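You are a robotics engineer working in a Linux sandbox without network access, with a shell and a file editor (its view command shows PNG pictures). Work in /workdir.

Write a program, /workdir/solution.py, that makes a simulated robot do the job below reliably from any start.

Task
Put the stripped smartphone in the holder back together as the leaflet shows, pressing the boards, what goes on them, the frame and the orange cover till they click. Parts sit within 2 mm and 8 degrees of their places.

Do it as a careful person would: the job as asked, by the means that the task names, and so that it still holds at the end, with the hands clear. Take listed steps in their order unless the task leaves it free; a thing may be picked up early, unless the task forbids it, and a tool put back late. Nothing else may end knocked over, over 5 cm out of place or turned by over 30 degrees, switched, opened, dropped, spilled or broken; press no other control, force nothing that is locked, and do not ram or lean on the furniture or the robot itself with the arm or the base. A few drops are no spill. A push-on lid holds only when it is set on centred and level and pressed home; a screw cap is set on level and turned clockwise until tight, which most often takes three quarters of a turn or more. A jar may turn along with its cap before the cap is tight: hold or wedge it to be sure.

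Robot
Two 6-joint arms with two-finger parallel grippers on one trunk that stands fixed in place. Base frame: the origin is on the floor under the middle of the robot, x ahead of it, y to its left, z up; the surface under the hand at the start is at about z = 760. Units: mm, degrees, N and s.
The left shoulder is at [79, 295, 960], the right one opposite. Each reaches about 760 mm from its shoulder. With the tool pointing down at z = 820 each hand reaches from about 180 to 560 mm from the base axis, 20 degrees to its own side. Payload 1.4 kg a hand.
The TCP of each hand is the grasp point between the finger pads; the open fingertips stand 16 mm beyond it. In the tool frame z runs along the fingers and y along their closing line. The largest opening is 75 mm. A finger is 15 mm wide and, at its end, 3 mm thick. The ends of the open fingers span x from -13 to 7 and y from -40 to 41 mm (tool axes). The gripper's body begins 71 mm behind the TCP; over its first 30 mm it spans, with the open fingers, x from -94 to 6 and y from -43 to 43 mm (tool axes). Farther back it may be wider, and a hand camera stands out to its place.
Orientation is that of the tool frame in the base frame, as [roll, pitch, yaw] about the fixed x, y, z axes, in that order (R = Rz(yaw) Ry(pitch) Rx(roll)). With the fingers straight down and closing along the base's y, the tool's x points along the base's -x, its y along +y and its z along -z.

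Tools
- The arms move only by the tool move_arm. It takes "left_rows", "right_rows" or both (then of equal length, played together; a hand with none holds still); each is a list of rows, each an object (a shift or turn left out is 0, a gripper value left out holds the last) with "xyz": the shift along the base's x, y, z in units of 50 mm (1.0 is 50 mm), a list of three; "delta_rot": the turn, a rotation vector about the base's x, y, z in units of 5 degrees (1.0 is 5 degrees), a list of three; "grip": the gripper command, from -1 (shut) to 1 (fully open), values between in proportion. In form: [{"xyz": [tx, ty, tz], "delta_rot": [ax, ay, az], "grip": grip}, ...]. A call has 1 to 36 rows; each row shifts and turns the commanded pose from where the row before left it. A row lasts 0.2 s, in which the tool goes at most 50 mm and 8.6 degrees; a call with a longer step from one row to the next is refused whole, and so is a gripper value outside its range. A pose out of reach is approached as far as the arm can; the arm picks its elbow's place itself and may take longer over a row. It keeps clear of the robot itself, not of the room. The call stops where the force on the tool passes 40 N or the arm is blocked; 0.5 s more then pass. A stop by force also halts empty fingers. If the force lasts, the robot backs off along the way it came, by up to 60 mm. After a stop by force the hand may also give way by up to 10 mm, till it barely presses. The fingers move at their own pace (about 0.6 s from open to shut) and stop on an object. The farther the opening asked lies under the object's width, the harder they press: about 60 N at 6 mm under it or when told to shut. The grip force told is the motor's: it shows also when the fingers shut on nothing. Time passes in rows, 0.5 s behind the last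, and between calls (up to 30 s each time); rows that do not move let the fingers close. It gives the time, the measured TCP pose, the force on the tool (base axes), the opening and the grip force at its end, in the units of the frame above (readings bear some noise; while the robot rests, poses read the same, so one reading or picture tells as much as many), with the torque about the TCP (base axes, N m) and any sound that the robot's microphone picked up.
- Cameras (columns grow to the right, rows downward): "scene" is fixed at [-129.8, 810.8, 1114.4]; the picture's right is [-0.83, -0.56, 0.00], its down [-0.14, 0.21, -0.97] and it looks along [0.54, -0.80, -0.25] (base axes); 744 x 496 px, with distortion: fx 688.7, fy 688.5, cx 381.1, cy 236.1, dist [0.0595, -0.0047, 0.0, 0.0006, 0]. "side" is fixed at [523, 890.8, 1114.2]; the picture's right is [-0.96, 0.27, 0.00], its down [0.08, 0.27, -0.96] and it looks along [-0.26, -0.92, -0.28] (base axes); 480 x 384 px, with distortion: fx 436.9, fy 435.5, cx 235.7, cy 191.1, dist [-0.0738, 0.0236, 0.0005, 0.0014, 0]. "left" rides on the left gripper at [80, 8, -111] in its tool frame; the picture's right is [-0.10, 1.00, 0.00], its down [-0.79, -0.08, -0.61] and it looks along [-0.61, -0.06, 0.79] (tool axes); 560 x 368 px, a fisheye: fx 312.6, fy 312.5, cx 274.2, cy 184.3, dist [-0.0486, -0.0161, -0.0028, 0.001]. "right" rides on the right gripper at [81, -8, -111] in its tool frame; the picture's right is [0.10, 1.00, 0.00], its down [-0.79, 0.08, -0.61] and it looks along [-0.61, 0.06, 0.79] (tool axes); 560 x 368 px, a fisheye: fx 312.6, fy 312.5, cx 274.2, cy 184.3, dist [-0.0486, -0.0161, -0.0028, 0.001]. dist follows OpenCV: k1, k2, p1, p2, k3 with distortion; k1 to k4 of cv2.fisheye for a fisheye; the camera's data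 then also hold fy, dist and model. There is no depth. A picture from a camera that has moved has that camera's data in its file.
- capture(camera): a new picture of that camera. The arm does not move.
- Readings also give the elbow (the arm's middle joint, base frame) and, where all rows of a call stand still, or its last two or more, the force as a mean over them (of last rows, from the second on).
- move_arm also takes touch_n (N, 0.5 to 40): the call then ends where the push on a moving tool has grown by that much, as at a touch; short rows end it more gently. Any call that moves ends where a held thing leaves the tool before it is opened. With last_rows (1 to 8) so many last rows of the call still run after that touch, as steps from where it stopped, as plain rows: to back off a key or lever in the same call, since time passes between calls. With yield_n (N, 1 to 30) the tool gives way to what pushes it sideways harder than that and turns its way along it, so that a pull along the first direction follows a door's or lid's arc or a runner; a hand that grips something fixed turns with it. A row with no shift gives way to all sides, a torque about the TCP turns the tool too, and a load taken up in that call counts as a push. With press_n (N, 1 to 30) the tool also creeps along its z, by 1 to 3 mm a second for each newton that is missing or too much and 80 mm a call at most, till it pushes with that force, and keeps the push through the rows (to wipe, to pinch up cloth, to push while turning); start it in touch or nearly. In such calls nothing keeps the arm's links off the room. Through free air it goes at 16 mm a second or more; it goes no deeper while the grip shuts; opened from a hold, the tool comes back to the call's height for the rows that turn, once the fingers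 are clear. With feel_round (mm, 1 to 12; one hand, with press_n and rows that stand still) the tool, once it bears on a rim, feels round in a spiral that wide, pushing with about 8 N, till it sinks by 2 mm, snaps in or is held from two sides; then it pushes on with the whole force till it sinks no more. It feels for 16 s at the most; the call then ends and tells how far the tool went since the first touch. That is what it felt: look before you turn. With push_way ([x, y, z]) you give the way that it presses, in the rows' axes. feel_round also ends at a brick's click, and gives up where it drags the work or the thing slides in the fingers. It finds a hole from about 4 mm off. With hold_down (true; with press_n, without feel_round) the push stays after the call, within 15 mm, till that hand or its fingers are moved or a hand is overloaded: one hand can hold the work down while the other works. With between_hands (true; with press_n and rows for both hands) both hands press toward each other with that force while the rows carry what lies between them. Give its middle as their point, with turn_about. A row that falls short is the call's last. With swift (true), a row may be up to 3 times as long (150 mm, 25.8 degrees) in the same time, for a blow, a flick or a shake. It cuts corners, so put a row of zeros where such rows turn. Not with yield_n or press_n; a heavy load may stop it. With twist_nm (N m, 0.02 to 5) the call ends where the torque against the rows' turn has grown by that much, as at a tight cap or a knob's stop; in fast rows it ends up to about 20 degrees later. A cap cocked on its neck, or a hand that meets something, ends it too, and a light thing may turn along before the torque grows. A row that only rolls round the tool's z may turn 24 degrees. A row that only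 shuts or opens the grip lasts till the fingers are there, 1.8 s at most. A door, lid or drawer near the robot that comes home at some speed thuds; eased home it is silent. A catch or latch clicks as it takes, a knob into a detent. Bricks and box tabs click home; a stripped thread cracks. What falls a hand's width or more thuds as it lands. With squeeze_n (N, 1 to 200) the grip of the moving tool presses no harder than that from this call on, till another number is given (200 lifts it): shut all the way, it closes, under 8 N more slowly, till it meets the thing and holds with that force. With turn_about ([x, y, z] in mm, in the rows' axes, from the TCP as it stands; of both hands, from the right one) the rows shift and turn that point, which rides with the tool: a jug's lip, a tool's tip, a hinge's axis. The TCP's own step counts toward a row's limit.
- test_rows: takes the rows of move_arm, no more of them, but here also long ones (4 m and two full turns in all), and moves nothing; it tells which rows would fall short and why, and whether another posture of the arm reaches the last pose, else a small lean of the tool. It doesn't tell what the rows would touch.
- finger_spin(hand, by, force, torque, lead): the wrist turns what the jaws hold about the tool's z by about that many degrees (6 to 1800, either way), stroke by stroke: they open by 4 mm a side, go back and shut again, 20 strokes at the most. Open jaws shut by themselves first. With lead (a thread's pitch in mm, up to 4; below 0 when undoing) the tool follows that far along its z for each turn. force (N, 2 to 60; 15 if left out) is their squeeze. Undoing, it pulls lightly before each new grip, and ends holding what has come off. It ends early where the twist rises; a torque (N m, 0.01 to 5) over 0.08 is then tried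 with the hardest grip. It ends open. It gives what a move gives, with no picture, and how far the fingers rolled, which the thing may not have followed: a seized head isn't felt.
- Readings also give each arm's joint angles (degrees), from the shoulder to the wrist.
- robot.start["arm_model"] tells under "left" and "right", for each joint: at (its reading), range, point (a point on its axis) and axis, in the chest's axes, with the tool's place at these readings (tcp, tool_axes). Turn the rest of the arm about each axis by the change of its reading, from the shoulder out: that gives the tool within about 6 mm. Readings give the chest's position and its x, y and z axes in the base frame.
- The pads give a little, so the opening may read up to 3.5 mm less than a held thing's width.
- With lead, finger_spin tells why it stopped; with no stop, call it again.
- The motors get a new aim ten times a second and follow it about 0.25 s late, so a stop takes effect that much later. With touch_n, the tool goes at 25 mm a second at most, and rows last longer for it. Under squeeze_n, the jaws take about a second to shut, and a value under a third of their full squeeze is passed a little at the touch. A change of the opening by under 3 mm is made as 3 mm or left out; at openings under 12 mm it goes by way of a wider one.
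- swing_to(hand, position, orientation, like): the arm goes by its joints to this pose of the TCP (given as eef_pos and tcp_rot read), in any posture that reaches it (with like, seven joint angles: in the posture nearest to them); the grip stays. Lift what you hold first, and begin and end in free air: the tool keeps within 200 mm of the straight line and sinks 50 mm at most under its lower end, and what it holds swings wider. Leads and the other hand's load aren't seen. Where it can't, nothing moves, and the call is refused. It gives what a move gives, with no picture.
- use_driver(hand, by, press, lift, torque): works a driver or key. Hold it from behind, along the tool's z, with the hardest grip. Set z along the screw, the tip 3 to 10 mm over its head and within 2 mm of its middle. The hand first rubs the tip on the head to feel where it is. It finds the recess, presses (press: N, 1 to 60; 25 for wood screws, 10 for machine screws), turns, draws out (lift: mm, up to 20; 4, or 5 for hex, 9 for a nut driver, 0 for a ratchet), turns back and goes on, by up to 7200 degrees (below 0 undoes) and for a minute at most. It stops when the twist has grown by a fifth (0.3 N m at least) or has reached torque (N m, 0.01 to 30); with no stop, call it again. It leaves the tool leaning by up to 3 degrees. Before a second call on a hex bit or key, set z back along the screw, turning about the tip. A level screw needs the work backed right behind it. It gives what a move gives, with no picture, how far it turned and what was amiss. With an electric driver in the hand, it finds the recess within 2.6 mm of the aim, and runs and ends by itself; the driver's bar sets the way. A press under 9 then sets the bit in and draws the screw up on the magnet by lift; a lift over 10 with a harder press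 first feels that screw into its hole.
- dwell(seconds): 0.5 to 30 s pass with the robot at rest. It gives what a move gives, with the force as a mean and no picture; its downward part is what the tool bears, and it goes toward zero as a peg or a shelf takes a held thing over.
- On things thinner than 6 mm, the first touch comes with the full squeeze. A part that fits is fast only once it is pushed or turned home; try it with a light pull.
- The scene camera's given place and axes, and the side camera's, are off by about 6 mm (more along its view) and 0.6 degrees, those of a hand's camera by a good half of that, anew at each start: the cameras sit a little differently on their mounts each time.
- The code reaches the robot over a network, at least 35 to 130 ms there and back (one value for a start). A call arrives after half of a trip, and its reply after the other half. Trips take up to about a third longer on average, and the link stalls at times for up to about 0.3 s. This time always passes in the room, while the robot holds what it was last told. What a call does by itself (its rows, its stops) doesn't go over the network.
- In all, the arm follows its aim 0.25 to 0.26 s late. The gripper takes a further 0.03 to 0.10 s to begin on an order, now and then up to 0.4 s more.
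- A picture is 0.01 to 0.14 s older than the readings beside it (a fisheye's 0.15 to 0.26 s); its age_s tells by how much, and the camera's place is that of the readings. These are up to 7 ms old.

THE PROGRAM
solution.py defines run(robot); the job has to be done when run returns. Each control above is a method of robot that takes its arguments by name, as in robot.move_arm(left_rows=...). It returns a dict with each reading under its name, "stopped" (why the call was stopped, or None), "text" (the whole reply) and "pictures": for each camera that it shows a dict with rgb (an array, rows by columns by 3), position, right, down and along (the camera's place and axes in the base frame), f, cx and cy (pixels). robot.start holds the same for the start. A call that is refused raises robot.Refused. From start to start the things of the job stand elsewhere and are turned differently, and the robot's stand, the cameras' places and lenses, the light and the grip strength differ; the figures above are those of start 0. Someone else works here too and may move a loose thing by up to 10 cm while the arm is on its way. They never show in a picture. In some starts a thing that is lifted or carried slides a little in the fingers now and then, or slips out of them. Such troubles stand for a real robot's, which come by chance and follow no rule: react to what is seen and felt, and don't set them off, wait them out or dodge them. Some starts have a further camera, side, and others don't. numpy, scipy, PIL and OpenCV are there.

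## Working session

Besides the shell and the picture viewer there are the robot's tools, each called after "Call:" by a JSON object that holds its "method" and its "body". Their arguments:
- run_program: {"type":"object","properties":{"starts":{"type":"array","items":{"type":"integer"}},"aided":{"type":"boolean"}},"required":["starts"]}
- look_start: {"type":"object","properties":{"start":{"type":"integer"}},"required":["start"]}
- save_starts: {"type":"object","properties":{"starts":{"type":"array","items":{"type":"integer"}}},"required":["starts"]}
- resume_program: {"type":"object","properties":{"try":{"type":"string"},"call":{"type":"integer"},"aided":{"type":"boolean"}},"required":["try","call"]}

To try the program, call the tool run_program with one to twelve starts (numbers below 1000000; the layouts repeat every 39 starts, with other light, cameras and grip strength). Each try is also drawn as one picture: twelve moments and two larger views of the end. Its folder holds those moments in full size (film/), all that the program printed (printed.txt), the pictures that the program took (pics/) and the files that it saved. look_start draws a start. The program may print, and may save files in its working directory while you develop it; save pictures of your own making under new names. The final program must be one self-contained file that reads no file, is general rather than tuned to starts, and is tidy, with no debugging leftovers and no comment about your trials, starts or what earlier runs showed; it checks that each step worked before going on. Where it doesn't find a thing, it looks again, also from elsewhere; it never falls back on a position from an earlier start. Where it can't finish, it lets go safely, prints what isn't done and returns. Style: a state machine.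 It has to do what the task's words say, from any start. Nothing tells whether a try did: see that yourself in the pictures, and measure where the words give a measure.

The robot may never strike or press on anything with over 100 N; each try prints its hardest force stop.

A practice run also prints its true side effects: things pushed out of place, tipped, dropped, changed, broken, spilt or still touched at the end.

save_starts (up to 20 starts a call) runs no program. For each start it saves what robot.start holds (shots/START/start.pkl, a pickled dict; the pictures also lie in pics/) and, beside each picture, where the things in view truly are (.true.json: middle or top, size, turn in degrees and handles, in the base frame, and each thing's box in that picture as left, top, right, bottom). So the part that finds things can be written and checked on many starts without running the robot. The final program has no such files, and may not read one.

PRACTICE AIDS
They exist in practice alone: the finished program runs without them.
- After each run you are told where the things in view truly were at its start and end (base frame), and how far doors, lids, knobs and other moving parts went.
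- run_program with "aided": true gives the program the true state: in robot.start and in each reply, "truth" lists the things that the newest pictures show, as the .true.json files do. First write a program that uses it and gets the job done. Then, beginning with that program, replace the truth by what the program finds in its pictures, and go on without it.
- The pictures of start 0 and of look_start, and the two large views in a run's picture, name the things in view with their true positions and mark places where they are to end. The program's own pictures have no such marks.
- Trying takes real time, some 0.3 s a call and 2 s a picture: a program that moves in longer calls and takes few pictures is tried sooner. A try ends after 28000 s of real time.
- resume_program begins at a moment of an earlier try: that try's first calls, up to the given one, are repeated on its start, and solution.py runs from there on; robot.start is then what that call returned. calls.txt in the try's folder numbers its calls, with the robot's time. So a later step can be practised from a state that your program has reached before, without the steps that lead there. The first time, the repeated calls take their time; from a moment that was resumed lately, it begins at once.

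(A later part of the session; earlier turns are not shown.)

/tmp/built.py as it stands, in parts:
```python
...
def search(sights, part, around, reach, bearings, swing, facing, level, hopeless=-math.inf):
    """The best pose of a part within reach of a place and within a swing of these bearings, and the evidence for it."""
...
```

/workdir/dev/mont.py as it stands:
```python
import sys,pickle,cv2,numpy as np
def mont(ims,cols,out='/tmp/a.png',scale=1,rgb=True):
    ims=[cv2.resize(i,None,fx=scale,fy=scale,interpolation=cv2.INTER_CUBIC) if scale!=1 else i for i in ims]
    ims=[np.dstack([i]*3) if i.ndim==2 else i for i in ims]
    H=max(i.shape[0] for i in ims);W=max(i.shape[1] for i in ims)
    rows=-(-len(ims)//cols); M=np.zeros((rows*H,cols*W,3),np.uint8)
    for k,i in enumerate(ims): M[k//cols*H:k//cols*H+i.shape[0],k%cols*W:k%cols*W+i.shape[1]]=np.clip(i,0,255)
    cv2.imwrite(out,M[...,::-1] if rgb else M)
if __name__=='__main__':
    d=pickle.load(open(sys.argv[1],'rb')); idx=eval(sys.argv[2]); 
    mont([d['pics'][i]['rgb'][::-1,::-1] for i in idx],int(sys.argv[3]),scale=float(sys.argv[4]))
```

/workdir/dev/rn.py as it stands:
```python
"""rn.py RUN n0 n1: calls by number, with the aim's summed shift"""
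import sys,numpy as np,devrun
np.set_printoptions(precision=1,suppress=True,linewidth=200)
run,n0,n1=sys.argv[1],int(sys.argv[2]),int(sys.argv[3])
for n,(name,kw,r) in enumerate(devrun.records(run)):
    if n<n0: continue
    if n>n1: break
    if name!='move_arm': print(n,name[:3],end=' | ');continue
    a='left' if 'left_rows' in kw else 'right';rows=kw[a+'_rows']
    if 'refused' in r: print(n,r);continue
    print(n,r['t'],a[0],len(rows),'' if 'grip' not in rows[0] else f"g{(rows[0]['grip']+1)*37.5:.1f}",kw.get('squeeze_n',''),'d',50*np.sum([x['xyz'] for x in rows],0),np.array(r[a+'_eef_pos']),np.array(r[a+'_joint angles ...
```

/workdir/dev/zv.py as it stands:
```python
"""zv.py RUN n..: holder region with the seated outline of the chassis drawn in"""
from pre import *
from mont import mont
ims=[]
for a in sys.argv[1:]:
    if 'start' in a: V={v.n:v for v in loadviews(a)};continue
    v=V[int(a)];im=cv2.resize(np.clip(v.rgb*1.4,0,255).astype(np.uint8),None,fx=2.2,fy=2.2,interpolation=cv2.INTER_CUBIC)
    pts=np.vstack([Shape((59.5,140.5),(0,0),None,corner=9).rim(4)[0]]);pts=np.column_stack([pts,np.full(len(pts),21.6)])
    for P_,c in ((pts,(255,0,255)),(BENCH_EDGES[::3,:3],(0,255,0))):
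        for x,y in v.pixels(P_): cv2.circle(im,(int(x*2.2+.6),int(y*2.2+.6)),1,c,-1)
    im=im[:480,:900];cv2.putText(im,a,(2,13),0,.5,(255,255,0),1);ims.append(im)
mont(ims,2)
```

View /tmp/a.png

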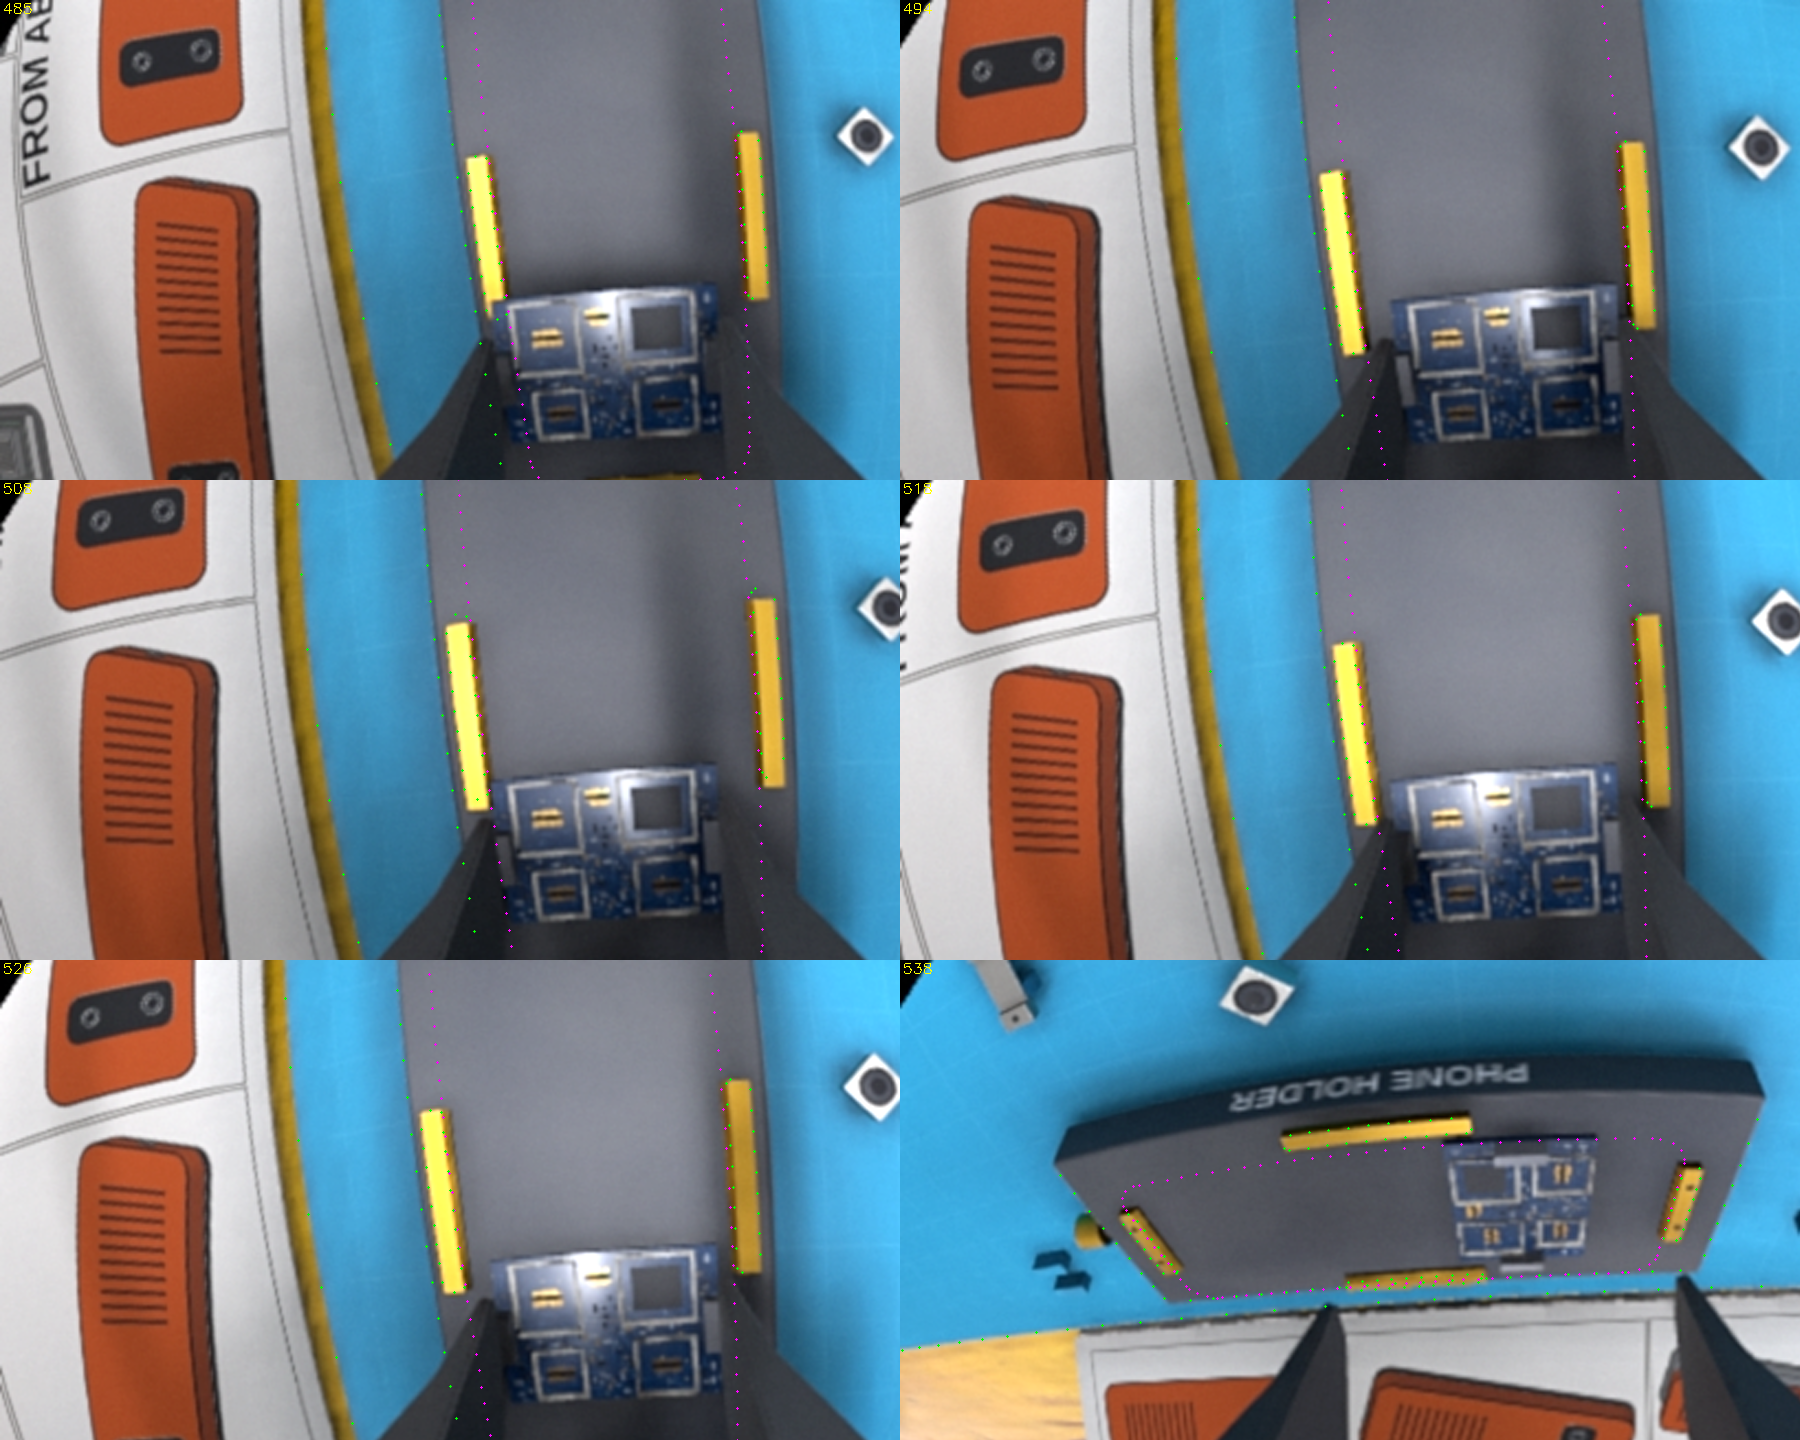

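```bash
cd /workdir/dev; python rn.py 037_start311 462 477 | cut -c1-210; sed -n 216,224p /workdir/runs/037_start311/log.txt; python zv.py 037_start311 465 473; python - <<'E'
import cv2
im=cv2.imread('/tmp/a.png');cv2.imwrite('/tmp/a.png',cv2.resize(im,None,fx=.7,fy=.7))
E
```

```text
462 cap | 463 755.9 r 5   d [-11.7  -8.2 -22.9] [509.5 -80.  801.4] [ 22.   58.4  57.9  66.   91.8 113.5] F [-2.8 -1.6  8. ] w 7.6 49.7  
464 757.1 r 3   d [22.7 17.5 14.8] [511.3 -77.9 802.6] [ 22.2  58.7  57.2  66.1  91.7 113.8] F [-5.1 -2.4  5.3] w 7.6 49.7  
465 cap | 466 759.1 r 6   d [-40.9 -31.3 -62.6] [508.1 -80.4 797.4] [ 22.4  58.7  58.3  65.7  92.8 114. ] F [ 2.  -0.7 22.6] w 7.6 50.1  snap
467 760.4 r 1 g0.0 2 d [0. 0. 0.] [509.5 -80.  798.6] [ 22.4  58.7  57.8  65.8  92.8 114. ] F [-0.5 -2.  22.8] w 8.0 5.5  
468 764.5 r 17   d [46.4 36.8 80. ] [511.8 -77.5 802.3] [ 22.4  58.5  57.5  65.6  92.4 113.9] F [-0.5  0.   1.1] w 8.0 5.6  
469 765.9 r 4 g14.0 10 d [0. 0. 0.] [515.  -77.3 802.4] [ 22.5  58.3  57.7  64.8  92.8 113.9] F [4.  1.2 1.9] w 14.0 0.1  
470 768.1 r 8   d [ 6.3  1.6 23.2] [515.  -77.2 816.9] [ 22.6  57.8  55.4  67.8  93.1 113.9] F [ 4.2  1.7 -0.2] w 14.0 0.1  
471 775.0 r 17   d [-245.1 -262.7  179.7] [ 273.2 -339.3 1001.9] [-10.6  -3.1 102.5  79.8  89.7  -0.6] F [-4.   0.9 -3.2] w 14.0 0.1  
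472 778.9 l 16 g60.0  d [ 255.6 -218.9 -185.6] [528.3 123.7 817.6] [ 11.8  51.4  71.1  52.3  77.9 101.6] F [ 1.3 -0.6  0.3] w 59.6 0.1  
473 cap | 474 780.7 l 4   d [ -3.6  -3.5 -14.8] [521.5 120.  798.2] [ 12.2  52.9  73.1  50.1  77.2 102.6] F [-1.1  1.3 -0.8] w 59.6 0.0  
475 782.0 l 3   d [ 2.2  0.1 -0.1] [525.  119.3 799.3] [ 12.2  53.1  72.5  49.8  77.3 102.6] F [0.1 0.6 0.5] w 59.6 0.1  
476 cap | 477 783.7 l 4   d [-0.3  0.  -4.9] [523.2 118.6 793.1] [ 12.3  53.2  74.   48.1  77.2 102.5] F [ 0.6 -0.6 -0.3] w 59.6 0.0  
== PLAN charging board t 700.2 cpu 88
  hold ('right', 0, -90, 0) -3.5 (6.15, -7.9) False
== PICK charging board t 700.2 cpu 90
  spot 0.42 [-1.13 -0.07  0.    0.    0.    3.91]
  near share 0.78 like 0.27 [ 0.09 -0.1  -0.    0.    0.   -0.16]
  near share 0.68 like 0.26 [ 0.11 -0.06 -0.    0.    0.   -0.2 ]
  at grasp 3 [-0.69 -0.79 -0.09  0.13 -0.08 -0.35] [ 11.03  63.58  50.67  67.77  88.49 103.8 ]
  held share 0.70 like 0.13 [ 0.1   0.09  0.14  2.2   0.15 -0.9 ]
  shut -1.4 out 3.63 3.3
```

View /tmp/a.png

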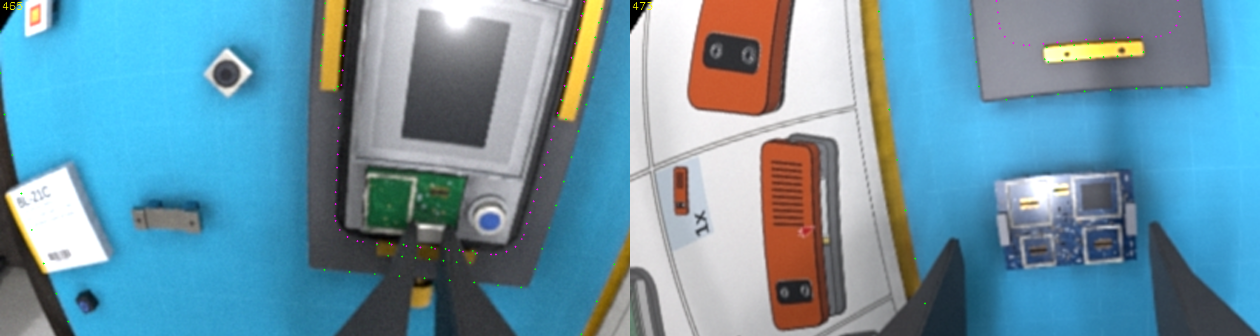

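```bash
cd /workdir/dev; cat > ost.py <<'E'
import glob,re,sys,numpy as np
from collections import defaultdict
R=defaultdict(list)
for f in sorted(glob.glob('/workdir/runs/03[2-9]*/log.txt')):
    st=part=hold=None
    for l in open(f):
        if l.startswith('=='): w=l.split();st,part=w[1],w[2]
        elif l.startswith('  hold') and "('" in l: hold=eval(l[l.index('('):l.index(')')+1])
        elif l.startswith('  opened') and st=='INSERT':
            v=np.array(re.search(r'\[(.*?)\]',l).group(1).split(),float);R[part,hold[1]].append((abs(v[hold[1]]),float(l.split()[1]),f[14:26]))
for k,v in R.items(): print(k,len(v),'spare',np.median([x[1] for x in v]),[(round(a,1),r) for a,_,r in v if a>1.8][:9])
E
python ost.py
```

```text
('headphone', 0) 40 spare 8.9 [(np.float64(2.1), '032_start204'), (np.float64(1.8), '035_start266'), (np.float64(2.5), '036_start297'), (np.float64(2.3), '036_start310'), (np.float64(2.2), '037_start318')]
('selfie', 0) 36 spare 8.7 [(np.float64(2.7), '032_start196'), (np.float64(3.0), '032_start199'), (np.float64(2.3), '032_start206'), (np.float64(3.3), '033_start208'), (np.float64(2.9), '035_start251'), (np.float64(2.0), '036_start297'), (np.float64(2.7), '036_start308'), (np.float64(2.3), '037_start313'), (np.float64(2.3), '037_start318')]
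('earpiece', 1) 61 spare 8.75 []
('vibration', 0) 36 spare 8.75 [(np.float64(2.6), '032_start202')]
('charging', 1) 53 spare 9.5 [(np.float64(2.2), '032_start201'), (np.float64(1.8), '032_start206'), (np.float64(2.0), '033_start209'), (np.float64(2.6), '035_start248'), (np.float64(2.8), '035_start261'), (np.float64(2.1), '035_start266'), (np.float64(2.6), '036_start287'), (np.float64(2.0), '037_start312'), (np.float64(2.6), '037_start313')]
('logic', 0) 49 spare 8.9 [(np.float64(2.3), '032_start197'), (np.float64(2.2), '032_start199'), (np.float64(2.6), '032_start205'), (np.float64(2.1), '036_start287'), (np.float64(2.1), '036_start308'), (np.float64(2.6), '037_start314')]
('sim', 1) 57 spare 8.7 [(np.float64(3.5), '032_start199'), (np.float64(1.9), '036_start309'), (np.float64(3.5), '037_start318')]
('shield', 1) 59 spare 8.85 [(np.float64(3.2), '032_start207')]
('wide', 0) 43 spare 2.9 [(np.float64(2.1), '037_start322')]
('main', 1) 43 spare 2.9 [(np.float64(2.4), '032_start198')]
('loudspeaker', 1) 45 spare 9.5 [(np.float64(1.9), '033_start210'), (np.float64(2.0), '033_start233'), (np.float64(2.0), '037_start314')]
('battery', 0) 41 spare 8.8 []
('link', 0) 52 spare 9.1 [(np.float64(2.6), '033_start226'), (np.float64(2.9), '033_start228'), (np.float64(2.8), '035_start270'), (np.float64(2.2), '036_start304')]
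('connector', 0) 43 spare 4.0 [(np.float64(2.3), '033_start224')]
('mid', 0) 56 spare 9.0 [(np.float64(2.6), '032_start199'), (np.float64(3.7), '032_start202'), (np.float64(2.7), '033_start208'), (np.float64(2.4), '033_start221'), (np.float64(2.7), '033_start233'), (np.float64(2.4), '035_start261'), (np.float64(2.3), '035_start266'), (np.float64(2.9), '036_start287'), (np.float64(2.5), '036_start301')]
('rear', 0) 61 spare 8.85 [(np.float64(3.2), '032_start203'), (np.float64(2.6), '032_start206'), (np.float64(3.2), '033_start215'), (np.float64(2.0), '035_start258'), (np.float64(2.0), '037_start312'), (np.float64(2.1), '037_start316')]
('selfie', 1) 25 spare 8.7 []
('sim', 0) 5 spare 8.7 []
('shield', 0) 1 spare 8.8 []
('loudspeaker', 0) 10 spare 8.850000000000001 [(np.float64(4.2), '033_start209')]
('headphone', 1) 20 spare 8.9 []
('vibration', 1) 23 spare 8.75 []
('earpiece', 0) 1 spare 2.85 []
('charging', 0) 7 spare 4.8 [(np.float64(3.2), '037_start311')]
('main', 0) 10 spare 8.850000000000001 [(np.float64(4.2), '032_start202'), (np.float64(3.6), '032_start207'), (np.float64(3.5), '035_start250'), (np.float64(4.2), '035_start252'), (np.float64(4.3), '037_start317'), (np.float64(3.7), '037_start319'), (np.float64(3.8), '037_start320')]
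('battery', 1) 12 spare 8.8 [(np.float64(3.8), '033_start228'), (np.float64(3.0), '036_start309')]
('connector', 1) 14 spare 8.8 [(np.float64(2.7), '033_start217'), (np.float64(2.2), '035_start267')]
('wide', 1) 12 spare 2.8 []
('logic', 1) 13 spare 8.8 []
```

```bash
cd /workdir/dev; ./pl '037_start314' main 2500; echo; ./pl '037_start318' sim 3000; echo;  ./pl '037_start316' link 3000
```

```text
037_start314  =EXAMINE =SURVEY =EXAMINE =SURVEY =EXAMINE =SURVEY =EXAMINE =SURVEY =EXAMINE =SURVEY =SURVEY =EXAMINE

037_start318  hold (right, 1, 0, 0) shut -1.1 out 1.43 2.1 L [-1.48 -1.05 -0.3] yaw 0.2 cornered [-1. 1.] [-0.82 -2.09 -0.29] yaw 0.2 L [-0.22 0.26 -0.03] yaw -0.1 cornered [-1. -1.] [-1.47 -1.11 0.] yaw -0.6 level [1.4 1.32 -0.22 1.18 0.04 -0.33] O 2-0 S -0.16 [9.85 9.37 1.72 1.01 -15.52 -1.19] S -0.25 [-0.22 0.04 -0.94 2.87 4.51 1.37] =EXAMINE =SURVEY S -0.22 [-0.38 -0.61 0.01 0. 0.01 0.72] S -0.18 [-0.32 -0.6 0.02 0.01 0.01 0.39] S 0.00 [17.51 9.19 -0.04 6.72 6.36 2.74] =EXAMINE =SURVEY S -0.15 [8.79 8.61 3.79 -4.04 4.25 4.97] S -0.18 [8.48 8.94 3.67 -0.66 5.88 -0.47] S 0.27 [17.24 7.61 -0.24 -5.1 6.36 -13.28] =EXAMINE =SURVEY S -0.17 [9.54 7.7 2.95 -6.26 -8.43 1.47] S -0.24 [8.78 8.95 3.63 1.41 0.55 1.15] S -0.03 [18.12 8.34 -0.92 1.05 -2.09 -5.86] =EXAMINE =SURVEY S -0.20 [8.6 8.89 3.54 5.51 3.78 0.82] S -0.16 [10.02 8.33 1.55 -2.69 -16.32 4.95] S 0.19 [16.45 8.75 1.53 1.03 7.06 0.21]

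037_start316  hold (right, 0, 90, 2) shut -1.0 out 1.58 1.8 L [0.72 1.33 5.31] yaw 0.2 L [-0.82 -0.69 3.24] yaw 0.0 O 7-0 S 0.34 [-0.08 7.75 -0.67 0.52 -5.92 -0.79] S 0.61 [-0.32 3.11 -0.68 0.52 -4.21 -0.58] hold (left, 0, -90, 0) spot on holder 0.88 0.26 [0.03 -0.52 0.03 -2.29 -0.06 0.1] missed -7.0 41.1 None S -0.01 [-0.93 0.35 2.12 -1.77 2.74 -0.96] S -0.03 [7.94 -0.5 -0.9 -0.63 2.38 2.57] =EXAMINE =SURVEY S -0.00 [7.91 -1.62 3.72 0.68 -0.17 6.61] S -0.01 [-5.85 2.95 3.84 -1.48 -2.61 -10.51] S -0.00 [-15.28 21.2 1.52 -0.47 1.95 3.27] =EXAMINE =EXAMINE =EXAMINE =EXAMINE =EXAMINE =EXAMINE =EXAMINE
```

```bash
cd /workdir/dev; awk '/== PLAN rear/{f=1} f' /workdir/runs/037_start321/log.txt | grep -v -E "near share|spot|== (NEXT|PLAN)" | head -85 | cut -c1-130
```

```text
  hold ('right', 0, 90, 0) -14.3 (0, 0) [ -90. -180.    0.    0.    0.  -30.]
== PICK rear cover t 1489.8 cpu 141
  at grasp 4 [-0.02  0.69  0.14 -0.15 -0.09  0.04] [12.74 46.63 83.55 48.59 90.5  84.77]
  held share 0.88 like 0.17 [-0.01 -0.69  0.64  0.05 -0.03  0.08]
  shut -1.05 out 5.85 4.0
== LAY_DOWN rear cover t 1513.7 cpu 142
  opened 15.95 0.0 [-0.19  0.29 -0.  ] {'snap': 10, 'pop': 0}
  hold ('left', 0, 90, 0) -7.2 (0, 0) False
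== PICK rear cover t 1528.3 cpu 143
  at grasp 10 [ 0.12 -1.16  0.57  0.14  0.14  0.01] [38.01 58.42 61.07 60.27 87.74 95.59]
  held share 0.97 like 0.22 [-0.   -0.28  0.53 -0.09 -0.06  0.03]
  shut -1.05 out 5.51 4.0
== INSERT rear cover t 1560.9 cpu 144
  q [ 14.36  50.45  68.26  61.84  88.23 101.61]
  held share 0.93 like 0.18 [ 0.05  0.03 -0.03 -0.05 -0.02  0.02]
  landed 2 [0.2  0.15 8.44] -> [0.64 0.14 5.77] yaw 0.2
  slid 0 [-0.36 -0.02  0.34  2.34 21.09] [21.09 -0.36]
  held share 0.92 like 0.19 [-0.01 -0.05  0.05 -0.11  0.03  0.01]
  landed 4 [-0.04  0.22  7.8 ] -> [0.42 0.19 7.42] yaw 0.1
  dragged 0 [3.55]
  dragged 1 [3.15]
  cornered [-1. -1.] [ 3.04 -0.5   6.08] yaw 0.1
  held share 0.92 like 0.20 [ 0.02 -0.07  0.01 -0.09 -0.03 -0.02]
  landed 10 [ 1.42 -0.67 10.46] -> [ 4.79 -2.38 10.52] yaw -0.3
  landed 9 [-0.05  0.46  9.28] -> [ 3.7  -1.7  10.37] yaw -0.0
  landed 8 [-2.38  2.01  8.96] -> [ 0.64 -0.87 10.49] yaw -0.2
  slid 0 [-0.85 -0.06  1.52 12.52] [12.52 -0.31]
  lift short 10.34 12.0
  lift short 7.28 12.0
  held share 0.75 like 0.20 [ 0.06 -0.21  0.36 -0.8  -0.22  0.03]
  landed 10 [ 1.95 -0.51 10.79] -> [ 4.19 -0.91 11.8 ] yaw -0.0
  landed 10 [ 0.81 -0.09 10.07] -> [ 3.79 -1.31 11.92] yaw 0.2
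  landed 8 [-1.42  0.39  9.51] -> [ 1.34 -0.73 11.91] yaw 0.2
  dragged 0 [-0.17  0.41  2.19]
  dragged 1 [0.16 0.82 1.26 1.6  1.91 2.76 2.99 3.66]
  cornered [ 1. -1.] [ 0.76 -1.92 11.33] yaw 0.0
  lift short 10.1 12.0
  lift short 8.3 12.0
  held share 0.80 like 0.18 [ 0.02 -0.17  0.26 -1.11 -0.12 -0.02]
  landed 2 [-0.46  0.39  9.3 ] -> [0.13 0.1  7.66] yaw 0.3
  slid 0 [6.43] [ 6.43 -0.17]
== LAY_DOWN rear cover t 1753.9 cpu 149
  opened 15.95 0.0 [ 0.1 -0.   0. ] {'snap': 10, 'pop': 0}
  hold ('left', 0, -90, 0) -7.1 (0, 0) False
== PICK rear cover t 1767.4 cpu 151
  at grasp 5 [ 0.29 -0.42 -0.06  0.19  0.08 -0.01] [ -6.03  35.96 103.08  41.44  88.69 -98.65]
  held share 0.97 like 0.20 [ 0.01  0.2   0.61  0.12 -0.18 -0.05]
  shut -1.15 out 5.98 4.0
== INSERT rear cover t 1791.5 cpu 152
  q [ 23.53  57.53  54.03  68.03  88.11 -68.8 ]
  held share 0.95 like 0.17 [ 0.03 -0.01 -0.02  0.01 -0.36 -0.03]
  landed 2 [-0.28 -0.61  8.43] -> [-0.25 -1.19  7.84] yaw 0.1
  dragged 0 [1.75]
  slid 1 [7.74] [9.76 7.74]
  held share 0.96 like 0.17 [-0.02  0.02 -0.01  0.07  0.14 -0.02]
  landed 8 [ 0.85 -0.29  9.84] -> [1.22 0.78 8.15] yaw 0.0
  slid 0 [0.53 1.48 8.56] [ 8.56 -0.57]
  lift short 7.2 12.0
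  held share 0.64 like 0.18 [-0.04  0.3  -0.28 -0.45  0.3   0.09]
  landed 10 [ 2.14 -0.57 10.76] -> [ 3.89  0.11 10.85] yaw 0.1
  landed 10 [ 1.04 -0.15 10.18] -> [ 3.69  0.56 10.55] yaw 0.2
  landed 10 [-0.88 -1.17  9.32] -> [ 2.52  0.67 10.68] yaw 0.2
  slid 0 [-1.66 -0.84 -1.14  1.1   1.81  8.53] [ 8.53 -2.83]
  lift short 9.1 12.0
  lift short 7.56 12.0
  held share 0.89 like 0.19 [ 0.15 -0.56  0.35 -1.94 -0.78 -0.03]
  landed 9 [0.06 0.45 9.79] -> [-0.27  0.53 10.54] yaw 0.1
  dragged 0 [1.   1.5  2.92]
  dragged 1 [1.21]
  cornered [ 1. -1.] [ 0.2  -1.02 10.13] yaw -0.8
  level [ 0.76  0.16 12.1   1.72  0.6  -0.98]
  pressed [ 3.3 -0.4  3.8] False [ 1.96  5.64 14.15]
  pressed [ 1.  -1.4  2.1] False [-2.57 10.64 11.04]
  opened 9.15 0.0 [ 0.11 -0.39 -1.2 ] {'snap': 10, 'pop': 0}
  lift short 11.05 18
== CHECK rear cover t 1955.2 cpu 156
  (bench share 0.27 79.92 call 1417 )
  (bench share 0.33 133.93 call 1419 )
  fits [-0.1   0.13  0.02 -0.01 -0.12] [-5.36  3.24  2.99 -0.05 -1.7  -2.05]
  sight rear cover score 0.13 [-5.36  3.24  2.99 -0.05 -1.7  -2.05]
  (bench share 0.34 134.5 call 1421 )
  (bench share 0.26 109.34 call 1423 )
  fits [-0.15 -0.01 -0.05 -0.08 -0.17] [-5.73  3.21  2.06  0.51 -1.71 -3.14]
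  sight rear cover score -0.01 [-5.73  3.21  2.06  0.51 -1.71 -3.14]
== EXAMINE rear cover t 1972.2 cpu 160
```

```bash
cd /workdir/dev; awk '/== PLAN mid/{f=1} f' /workdir/runs/037_start315/log.txt | grep -v -E "near share|spot|== (NEXT|PLAN)" | head -120 | cut -c1-130
```

```text
  hold ('left', 0, 90, 0) -12.0 (0, 0) [-90. 240.   0.   0.   0. -30.]
== PICK mid frame t 1527.2 cpu 119
  at grasp 5 [-0.83  0.09  0.01 -0.06 -0.16  0.09] [12.08 62.62 53.33 64.36 89.77  7.57]
  held share 0.81 like 0.12 [ 0.04 -0.62  1.01 -0.67 -0.22  0.28]
  shut -0.9 out 5.54 4.0
== LAY_DOWN mid frame t 1554.3 cpu 120
  opened 16.1 0.0 [0.6  0.1  0.01] {'snap': 9, 'pop': 0}
  hold ('right', 0, 90, 4) -5.1 (0, 0) False
== PICK mid frame t 1567.2 cpu 120
  at grasp 10 [-1.59  1.42  0.56 -0.52 -0.07 -0.19] [49.   65.81 51.31 22.12 82.07 -5.6 ]
  held share 0.62 like 0.17 [-0.01 -0.02  3.64  0.26 -0.15 -0.18]
  shut -0.9 out 0.86 4.0
  at grasp 7 [-0.24 -0.61 -0.8  -0.1   0.2   0.07] [49.04 65.3  52.11 22.11 82.37 -5.43]
  held share 0.70 like 0.19 [-0.01  0.17  0.86  0.16 -0.18  0.15]
  shut -0.9 out 3.86 4.0
== INSERT mid frame t 1612.4 cpu 122
  q [ 18.61  61.48  52.28  50.21  53.93 -63.54]
  held share 0.63 like 0.59 [-0.05  0.   -0.19  0.12 -0.14 -0.36]
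  landed 5 [-0.63 -1.23  4.91] -> [-1.4   0.56  0.37] yaw 0.1
  landed 2 [ 1.06 -1.64  6.4 ] -> [0.85 0.96 2.44] yaw -0.0
  dragged 0 [4.02]
  dragged 1 [2.3]
  cornered [-1. -1.] [ 2.6   1.11 -0.15] yaw -0.5
  held share 0.67 like 0.55 [-0.07  0.32 -0.01 -0.08 -0.2   0.1 ]
  landed 10 [ 0.25 -2.09  5.84] -> [0.1  1.59 0.99] yaw 0.4
  landed 3 [-0.11 -2.02  5.61] -> [0.56 0.56 1.02] yaw 0.2
  dragged 0 [3.62]
  slid 1 [-0.11  0.25  0.95  1.32  2.13  6.73] [4.7  6.73]
  held share 0.62 like 0.57 [ 0.03 -0.17  0.07  0.23 -0.05  0.11]
  landed 10 [-0.48 -1.71  4.03] -> [ 0.39 -1.26  0.43] yaw -0.0
  landed 10 [-0.61 -0.57  5.35] -> [ 1.87  0.14 -0.29] yaw -0.0
  lift short 4.87 6.79
  settled 0.61
  landed 1 [-1.23  0.05  6.55] -> [ 1.55 -0.39 -0.3 ] yaw -0.0
  held share 0.65 like 0.58 [ 0.26  0.06 -0.44  0.1   0.1   0.09]
  landed 10 [-1.04 -0.35  5.41] -> [0.83 1.6  2.54] yaw 0.0
  landed 1 [-0.18 -1.6   5.93] -> [ 2.31 -0.15  0.62] yaw 0.0
  lift short 4.19 5.88
  landed 1 [-0.74 -1.56  4.69] -> [0.24 0.15 1.86] yaw 0.1
  dragged 0 [0.32 2.82]
  dragged 1 [-0.53  0.15  3.34]
  cornered [1. 1.] [0.51 1.59 1.01] yaw 0.2
  level [ 0.75  0.86  1.45 -0.21 -0.09 -0.05]
  pressed [-2.5 -0.4 17.2] False [-2.14 -2.16 -5.7 ]
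  pressed [ 0.1  0.5 17.7] False [-2.06 -2.11 -5.91]
  opened 9.0 0.0 [-0.09 -0.01  0.31] {'snap': 9, 'pop': 0}
== CHECK mid frame t 1779.8 cpu 126
  fits [0.61 0.61 0.31 0.62 0.41] [ 0.45 -0.38  1.18 -0.1   0.38 -0.07]
  sight mid frame score 0.62 [ 0.45 -0.38  1.18 -0.1   0.38 -0.07]
== PRESS mid frame t 1785.2 cpu 128
  (bench share 0.4 165.29 call 1225 )
  pressed [-3.  -1.1 16.3] False [ -2.12 -13.31   6.03]
  pressed [-1.3 -0.1 16.7] False [ -2.23 -12.7    6.05]
== CHECK mid frame t 1803.9 cpu 129
  (bench share 0.42 173.34 call 1234 )
  fits [0.66 0.67 0.64 0.46 0.49] [ 0.73  0.02  0.81  0.18 -0.09  0.98]
  sight mid frame score 0.67 [ 0.73  0.02  0.81  0.18 -0.09  0.98]
== RUB mid frame t 1809.7 cpu 131
  (bench share 0.41 164.4 call 1238 )
  rubbed [-1.   -0.16] [-2.44  0.41 -1.53]
  rubbed [-1.   -0.16] [-3.12 -0.02 -1.58]
  rubbed [-1.   -0.16] [-4.06  0.18 -1.65]
== CHECK mid frame t 1824.6 cpu 132
  (bench share 0.33 136.36 call 1247 )
  fits [0.67 0.67 0.61 0.66 0.59] [-0.23 -0.06  0.78  0.03 -0.19  0.06]
  sight mid frame score 0.67 [-0.23 -0.06  0.78  0.03 -0.19  0.06]
== PRESS mid frame t 1830.3 cpu 133
  (bench share 0.4 162.3 call 1251 )
  pressed [ 0.1  0.8 15.4] True [ -3.28 -13.01   4.75]
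== CHECK mid frame t 1846.4 cpu 134
  hold ('right', 0, -90, 3) -12.1 (0, 0) [ -90.   -200.      0.      0.      0.    150.01]
== PICK rear cover t 1846.4 cpu 137
  (bench share 0.39 150.16 call 1269 )
  at grasp 7 [ 0.51  0.21 -0.52 -0.02  0.14 -0.06] [ -5.2   56.21  66.69  32.73  69.13 -39.22]
  (bench share 0.44 172.01 call 1271 )
  held share 0.87 like 0.17 [ 0.   -0.06 -0.24  0.   -0.08 -0.06]
  shut -1.15 out 4.53 4.0
== LAY_DOWN rear cover t 1871.7 cpu 141
  opened 15.85 0.1 [ 0.    0.19 -0.  ] {'snap': 10, 'pop': 0}
  hold ('right', 0, -90, -2) -6.3 (0, 0) False
== PICK rear cover t 1886.1 cpu 142
  at grasp 6 [ 0.04  0.36  0.03 -0.09  0.14 -0.11] [ 14.8   55.47  71.    62.19 100.49 -41.81]
  held share 0.95 like 0.28 [ 0.07 -0.53  1.46  0.2  -0.04  0.13]
  shut -1.15 out 4.36 4.0
== INSERT rear cover t 1907.3 cpu 143
  q [ 17.25  63.71  44.5   65.08  75.96 110.5 ]
  held share 0.94 like 0.21 [-0.01 -0.07  0.04 -0.16  0.07 -0.16]
  landed 4 [-0.02  0.19  9.04] -> [0.19 1.68 4.2 ] yaw -0.1
  landed 2 [-0.49 -0.88  9.04] -> [-0.02  1.61  4.3 ] yaw 0.1
  landed 7 [-0.3  -1.61  9.15] -> [1.49 1.01 5.99] yaw 0.2
  held share 0.88 like 0.20 [ 0.04 -0.16  0.19 -0.82 -0.58 -0.04]
  landed 4 [0.34 0.38 8.05] -> [-1.55  1.42  6.79] yaw 0.1
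  dragged 0 [-2.1  -1.15 -0.52  0.31  2.44  3.08  3.62]
  dragged 1 [-0.07  0.76  3.4 ]
  cornered [-1.  1.] [0.95 3.77 0.1 ] yaw -0.1
  held share 0.92 like 0.21 [-0.03 -0.11  0.12 -0.8  -0.21 -0.05]
  landed 2 [ 0.55 -0.18  8.4 ] -> [0.31 0.89 6.24] yaw 0.0
  slid 0 [-1.15  1.49  6.16] [ 6.16 -0.35]
  held share 0.92 like 0.21 [-0.04 -0.09 -0.11 -0.5   0.13 -0.01]
  landed 6 [0.72 0.07 8.93] -> [1.25 0.39 8.66] yaw -0.1
  dragged 0 [1.36]
  dragged 1 [2.61]
  cornered [-1.  1.] [ 0.49 -1.77  7.95] yaw 0.1
  held share 0.94 like 0.21 [ 0.01 -0.05 -0.   -0.24 -0.09  0.03]
  landed 2 [ 0.41 -0.01  9.25] -> [2.13 0.8  7.52] yaw -0.0
  landed 4 [-1.42  0.08  9.56] -> [-0.3  -0.67  7.26] yaw -0.1
  slid 0 [6.14] [ 6.14 -2.36]
== LAY_DOWN rear cover t 2035.8 cpu 147
  opened 15.85 0.1 [ 0.09 -0.29  0.01] {'snap': 10, 'pop': 0}
  hold ('right', 0, -90, -3) -6.0 (0, 0) False
== PICK rear cover t 2055.1 cpu 147
  at grasp 2 [-0.74  0.38  0.13 -0.48 -0.01 -0.4 ] [ 23.19  39.03 110.12  24.98 119.69 -95.42]
  held share 0.96 like 0.32 [-0.03 -0.16  0.89  0.2   0.05 -0.16]
  shut -1.15 out 4.49 4.0
== INSERT rear cover t 2070.2 cpu 148
  q [ 13.71  61.66  55.52  52.99  60.99 108.38]
  held share 0.96 like 0.24 [ 0.06 -0.02 -0.37  0.18  0.16 -0.02]
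  landed 4 [-0.65 -0.59  9.17] -> [1.38 0.16 8.42] yaw 0.0
  landed 3 [-0.68 -0.4   8.5 ] -> [ 0.73 -0.38  7.78] yaw -0.0
  dragged 0 [1.13 1.68]
```

```bash
cd /workdir/dev; cat > dst.py <<'E'
import glob,re,sys,numpy as np
from collections import defaultdict,Counter
np.set_printoptions(precision=1,suppress=True,linewidth=200)
arr=lambda s:[np.array(x.split(),float) for x in re.findall(r'\[(.*?)\]',s)]
rows=[]
for f in sorted(glob.glob('/workdir/runs/03[2-9]*/log.txt')):
    st=part=None;cur=None
    for l in open(f):
        if l.startswith('=='): w=l.split();st,part=w[1],w[2];n=0;cur=None
        if st!='INSERT': continue
        if l.startswith('  landed'): land=arr(l)[1]
        if l.startswith(('  dragged','  slid')):
            if cur is None or len(cur['d'])==2 or cur['slid'] : n+=1;cur=dict(run=f[14:26],part=part,n=n,land=land,d=[],slid=False,c=None,lv=None,ok=False);rows.append(cur)
            cur['d'].append((int(l.split()[1]),arr(l)[0]));cur['slid']=l.startswith('  slid')
        if l.startswith('  cornered'): cur['c']=arr(l)[1]
        if l.startswith('  level'): cur['lv']=arr(l)[0]
        if l.startswith('  pressed') and 'True' in l and cur: cur['ok']=True
if sys.argv[1]=='all':
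  for p in dict.fromkeys(r['part'] for r in rows):
    R=[r for r in rows if r['part']==p];print(p,len(R),'slid',sum(r['slid'] for r in R),'level',sum(r['lv'] is not None for r in R),'steps',np.bincount([len(t) for r in R for a,t in r['d']],minlength=9)[1:],'slid at',np.bincount([len(r['d'][-1][1]) for r in R if r['slid']],minlength=9)[1:])
else:
  for r in rows:
    if r['part']==sys.argv[1] and r['n']<=2 and (max(len(t) for a,t in r['d'])>=int(sys.argv[2]) or r['slid']): print(r['run'][9:],r['n'],r['land'],*[f'{a}{t}' for a,t in r['d']],'SLID' if r['slid'] else r['c'],'OK'*r['ok'])
E
python dst.py all; python dst.py rear 4
```

```text
headphone 69 slid 1 level 62 steps [43 31 26 12  8  2  1 14] slid at [0 0 0 0 0 1 0 0]
selfie 81 slid 3 level 65 steps [34 28 27 16 15  5  3 32] slid at [1 1 0 0 0 1 0 0]
earpiece 87 slid 3 level 72 steps [66 28 31 19  8  4  1 14] slid at [0 0 1 0 1 0 0 1]
vibration 98 slid 18 level 69 steps [55 27 34 12 12 13  4 31] slid at [0 1 3 2 6 3 1 2]
charging 104 slid 28 level 63 steps [40 60 36 23  7  8  3 21] slid at [ 2 12  8  5  0  0  1  0]
logic 107 slid 19 level 74 steps [63 37 35 30 14  6  2 19] slid at [5 4 4 4 1 1 0 0]
sim 113 slid 25 level 69 steps [33 37 44 17 13  8  2 58] slid at [5 7 3 3 4 1 1 1]
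shield 101 slid 18 level 64 steps [57 36 30 21 13  4  7 27] slid at [5 2 5 3 2 0 0 1]
wide 111 slid 12 level 77 steps [51 36 43 31 10 14  5 26] slid at [4 3 1 1 2 0 0 1]
main 82 slid 13 level 63 steps [35 31 35 26 13  6  1 10] slid at [4 2 4 2 0 1 0 0]
loudspeaker 72 slid 10 level 59 steps [34 23 34 19  5  4  4 14] slid at [1 0 6 2 1 0 0 0]
battery 90 slid 13 level 63 steps [66 35 29 12  3  2  2 28] slid at [6 4 3 0 0 0 0 0]
mid 118 slid 32 level 56 steps [120  33  22  13   8   7   2  12] slid at [16  7  4  1  1  1  1  1]
rear 111 slid 15 level 67 steps [98 23 13 13  4  7  2 52] slid at [4 2 2 3 2 2 0 0]
196 1 [-0.1 -0.6  5.6] 0[2.7] 1[-0.8  1.1  1.3  1.8  2.3  2.5  2.9  3.3] [0.8 0.5 0.8] OK
198 1 [-1.   0.   6.1] 0[1.2] 1[0.5 1.  1.3 1.7 2.3 2.8 3.1 3.6] [ 0.4  0.7 -0.2] OK
199 1 [1.  0.  5.3] 0[0.7 3.1] 1[-0.8 -0.4  1.   1.6  1.9  2.2  2.5  3. ] [1.1 0.1 1.9] OK
201 2 [0.3 1.  5.2] 0[3.3] 1[0.1 0.6 1.2 1.9 2.3 2.5 2.8 3.5] [0.3 0.1 2.2] 
202 1 [ 0.6 -1.5  5.4] 0[1.1 6.5] SLID 
202 1 [-2.   0.8  6. ] 0[-3.3 -2.8 -2.3 -1.8 -1.6 -1.1 -0.9 -0.3] 1[3.1] [-0.2 -3.   6.2] 
202 2 [ 0.5 -0.7  8.4] 0[-0.1  0.7  1.   4.2] 1[1.5] [2.7 2.9 7.5] 
202 2 [-0.1 -2.   4.2] 0[0.8 4. ] 1[0.6 0.8] SLID 
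202 1 [-0.  -1.1  6.4] 0[-1.4 -1.1 -0.6 -0.2  0.2  0.6  1.   1.2] 1[-0.8  2.1] [-2.6  5.   3. ] 
203 1 [ 0.1 -0.6  6.1] 0[1.4] 1[0.8 1.2 1.7 2.1 2.6 3.1 3.4 3.8] [1.1 0.  0.7] OK
204 1 [-1.1 -0.9  5.9] 0[1.  1.4 1.8 2.  2.4 2.7 2.9 3.2] 1[1.6] [0.9 0.2 1.3] OK
205 1 [-0.2 -0.1  6.1] 0[2.3] 1[1.1 1.5 1.9 2.2 2.4 2.8 3.3 3.6] [1.  0.4 1.2] OK
215 1 [0.9 0.9 5.6] 0[1.5] 1[0.8 1.2 1.8 2.2 2.7 3.2 3.4 3.7] [1.1 0.  0.1] OK
217 1 [0.7 0.1 4.4] 0[0.4 2.6] 1[0.1 0.9 1.2 1.8 2.  2.3 2.7 3. ] [ 2.2  0.7 -1.1] 
221 1 [0.1 0.  6.2] 0[2.3] 1[0.6 1.3 1.9 1.9 2.2 2.7 3.2 3.6] [0.8 0.4 1.1] OK
224 1 [-0.5 -1.3  6.3] 0[2.1] 1[-0.2  0.3  0.7  1.2  1.5  1.8  2.2  2.6] [0.7 0.2 1. ] OK
226 1 [0.8 1.2 1.2] 0[-0.2  0.4  0.8  1.   1.4  1.7  2.2  2.7] 1[-2.1 -1.6 -1.3 -0.6 -0.2  2.   3.   3.4] [-0.1 -0.3 -0. ] 
228 1 [-0.5  1.9  3.2] 0[-0.5 -0.2  0.1  1.3  1.9  2.3  3.1  3.5] 1[-2.1 -1.7 -1.   2.2  2.5  3.2] [ 1.1  0.7 -2. ] 
233 1 [ 1.2 -0.5  5.7] 0[2.2] 1[-0.   1.5  1.9  2.5] [1.1 0.1 0.7] OK
234 1 [-0.3 -0.1  6.2] 0[-0.6  3.1] 1[0.1 0.5 0.8 1.2 1.5 2.1 2.2 2.7] [0.3 0.2 1. ] OK
250 2 [ 0.4 -1.5  4.8] 0[-0.2  1.   1.6  1.7  2.1  2.3  2.7  3.2] 1[-2.3 -1.3 -0.9  1.4  2.2  2.5  3.1  3.5] [ 0.5  0.8 -1.3] OK
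252 1 [-1.8 -0.6  6.7] 0[0.8 1.1 1.5 1.4 1.9 2.2 2.6 3. ] 1[1.1 1.5 1.8 2.3 2.7 3.5] [ 0.5 -0.1  0.8] OK
258 1 [-0.2 -0.5  6.4] 0[2.3] 1[-0.5  0.6  1.   1.5  1.8  2.1  2.3  3. ] [0.6 0.3 1. ] OK
266 1 [-0.   1.4  6.8] 0[1.3] 1[0.  0.8 1.1 1.9 4.9] [0.4 0.6 2.7] OK
267 1 [0.7 1.  1.7] 0[-0.5 -0.2  0.1  0.5  1.2  1.5  1.9  2.4] 1[-1.9 -1.5 -0.8 -0.2  0.5  1.1  2.1  3.1] [-0.1 -0.2 -0.5] 
287 1 [-1.2  1.3  6.2] 0[2.8] 1[-0.8 -0.   0.7  1.9  2.2  3.4] [0.5 0.2 1.6] OK
292 1 [1.  0.5 5.1] 0[0.6 1.1 1.  1.8 2.2 2.5 3.  3. ] 1[-1.4 -0.3  0.3  1.2  1.5  1.9  2.2  2.5] [ 0.6  0.6 -0.5] OK
294 1 [-0.3 -0.4  5.9] 0[-1.2  2.1] 1[1.1 1.4 1.9 2.5] [0.6 0.3 0.7] OK
297 1 [-0.8 -0.1  6. ] 0[2.3] 1[0.5 1.2 1.6 1.8 2.1 2.7 2.9 3.3] [1.4 0.2 0. ] OK
303 1 [0.4 1.  4.7] 0[0.2 0.5 1.3 1.6 2.1 2.2 2.7 3.1] 1[-0.4 -0.   1.2  1.7  2.1  3.   3.4  3.8] [ 0.9  0.1 -0.1] 
304 1 [ 0.3 -0.9  0. ] 0[-0.1  0.2  0.6  1.   1.2  1.5  1.9  2.3] 1[2.2] [ 0.2 -0.4 -1.2] 
306 1 [1.  0.8 2.8] 0[-0.7 -0.7 -0.3 -0.2  0.2  0.8  1.1  1.4] 1[0.1 0.5 0.9 2.1 2.6 3.  3.5 4. ] [-0.2 -0.3 -0.2] 
306 1 [1.  0.2 3.3] 0[-0.4 -0.1  0.1  0.4  0.6  0.8  1.2  1.5] 1[-1.1 -0.6  0.2  2.   2.3  2.8  3.1  3.4] [-0.5  0.2 -1.2] 
308 1 [-0.1  0.5  5.7] 0[2.7] 1[0.8 1.2 1.6 2.1 2.5 2.9 3.6 4. ] [0.5 0.1 3. ] OK
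309 1 [-1.5 -0.4  4.5] 0[0.5 0.9 5. ] 1[0.6 0.9 1.7 2.6] [ 2.6  0.6 -2.4] 
309 2 [0.  1.4 4. ] 0[-1.1 -0.5  0.2  3.4] 1[3.] [ 1.3 -0.9  1.5] 
312 1 [-1.4 -1.3  6.3] 0[2.1] 1[0.7 1.4 1.9 2.2 2.5 2.7 3.1 3.5] [0.9 0.  0.4] OK
313 1 [ 0.5 -0.   5.6] 0[-0.2  1.   4. ] 1[-0.1  0.2  0.9  0.9  1.4  1.8  2.3  2.6] [1.1 0.1 0.3] OK
315 1 [-1.6  1.4  6.8] 0[-2.1 -1.1 -0.5  0.3  2.4  3.1  3.6] 1[-0.1  0.8  3.4] [0.9 3.8 0.1] 
315 2 [0.3 0.9 6.2] 0[-1.1  1.5  6.2] SLID 
315 2 [ 1.  -1.5  9.4] 0[-1.6 -0.7  0.5  7.9] SLID 
316 1 [ 1.5 -1.1  4.4] 0[-0.7  2.4] 1[0.4 0.6 1.1 1.5 1.8 2.3 2.5 2.8] [0.7 0.2 1.4] 
316 1 [-0.3 -0.6  6.4] 0[2.5] 1[0.8 0.9 1.6 2.1 2.5 2.9 3.8] [1.2 0.5 2.1] 
316 2 [ 1.4 -0.8  8.6] 0[0.7 1.8] 1[-0.3  0.3  0.6  3.8] [-0.7  1.   5.4] 
316 1 [-0.1  0.9  8.3] 0[0.6 1.2 1.5 5.8] SLID 
316 2 [0.8 1.5 6.3] 0[1.  1.5 1.9 2.7] 1[-0.7 -0.1  0.7  1.4  1.7  4.2] [0.8 1.  1.4] 
316 1 [0.1 0.6 7.3] 0[2.7] 1[0.7 1.  2.  2.1 2.6 2.9 3.2 3.6] [1.1 0.3 0.6] 
316 1 [0.6 0.5 6.6] 0[2.5] 1[0.7 1.2 1.7 2.3 3.2] [1.8 0.4 3.5] 
317 1 [ 0.7 -0.6  4.4] 0[1.5] 1[0.6 1.6 2.  2.4 2.8 3.2 3.4 3.8] [ 0.8  0.8 -1.5] OK
318 2 [ 1.4 -0.8  5.4] 0[3.4] 1[-1.9 -0.5  1.2  1.6  1.9  2.4  2.8  3.3] [ 0.7 -0.1  2.3] 
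319 1 [ 0.6 -0.5  5.8] 0[0.1 1.1 1.3 1.9 2.  2.4 2.4 3. ] 1[0.6 1.  1.6 1.8 2.3 2.6 2.9 3.3] [1.  0.3 0.6] OK
320 1 [-0.4  2.2  5.9] 0[0.5 1.7] 1[-2.9  0.5  1.   1.4  2.   2.6  3.2  3.6] [ 1.   0.4 -0.2] OK
321 1 [0.6 0.1 5.8] 0[-0.4 -0.   0.3  2.3 21.1] SLID 
321 1 [-0.2 -1.2  7.8] 0[1.8] 1[7.7] SLID 
321 2 [1.2 0.8 8.2] 0[0.5 1.5 8.6] SLID 
```

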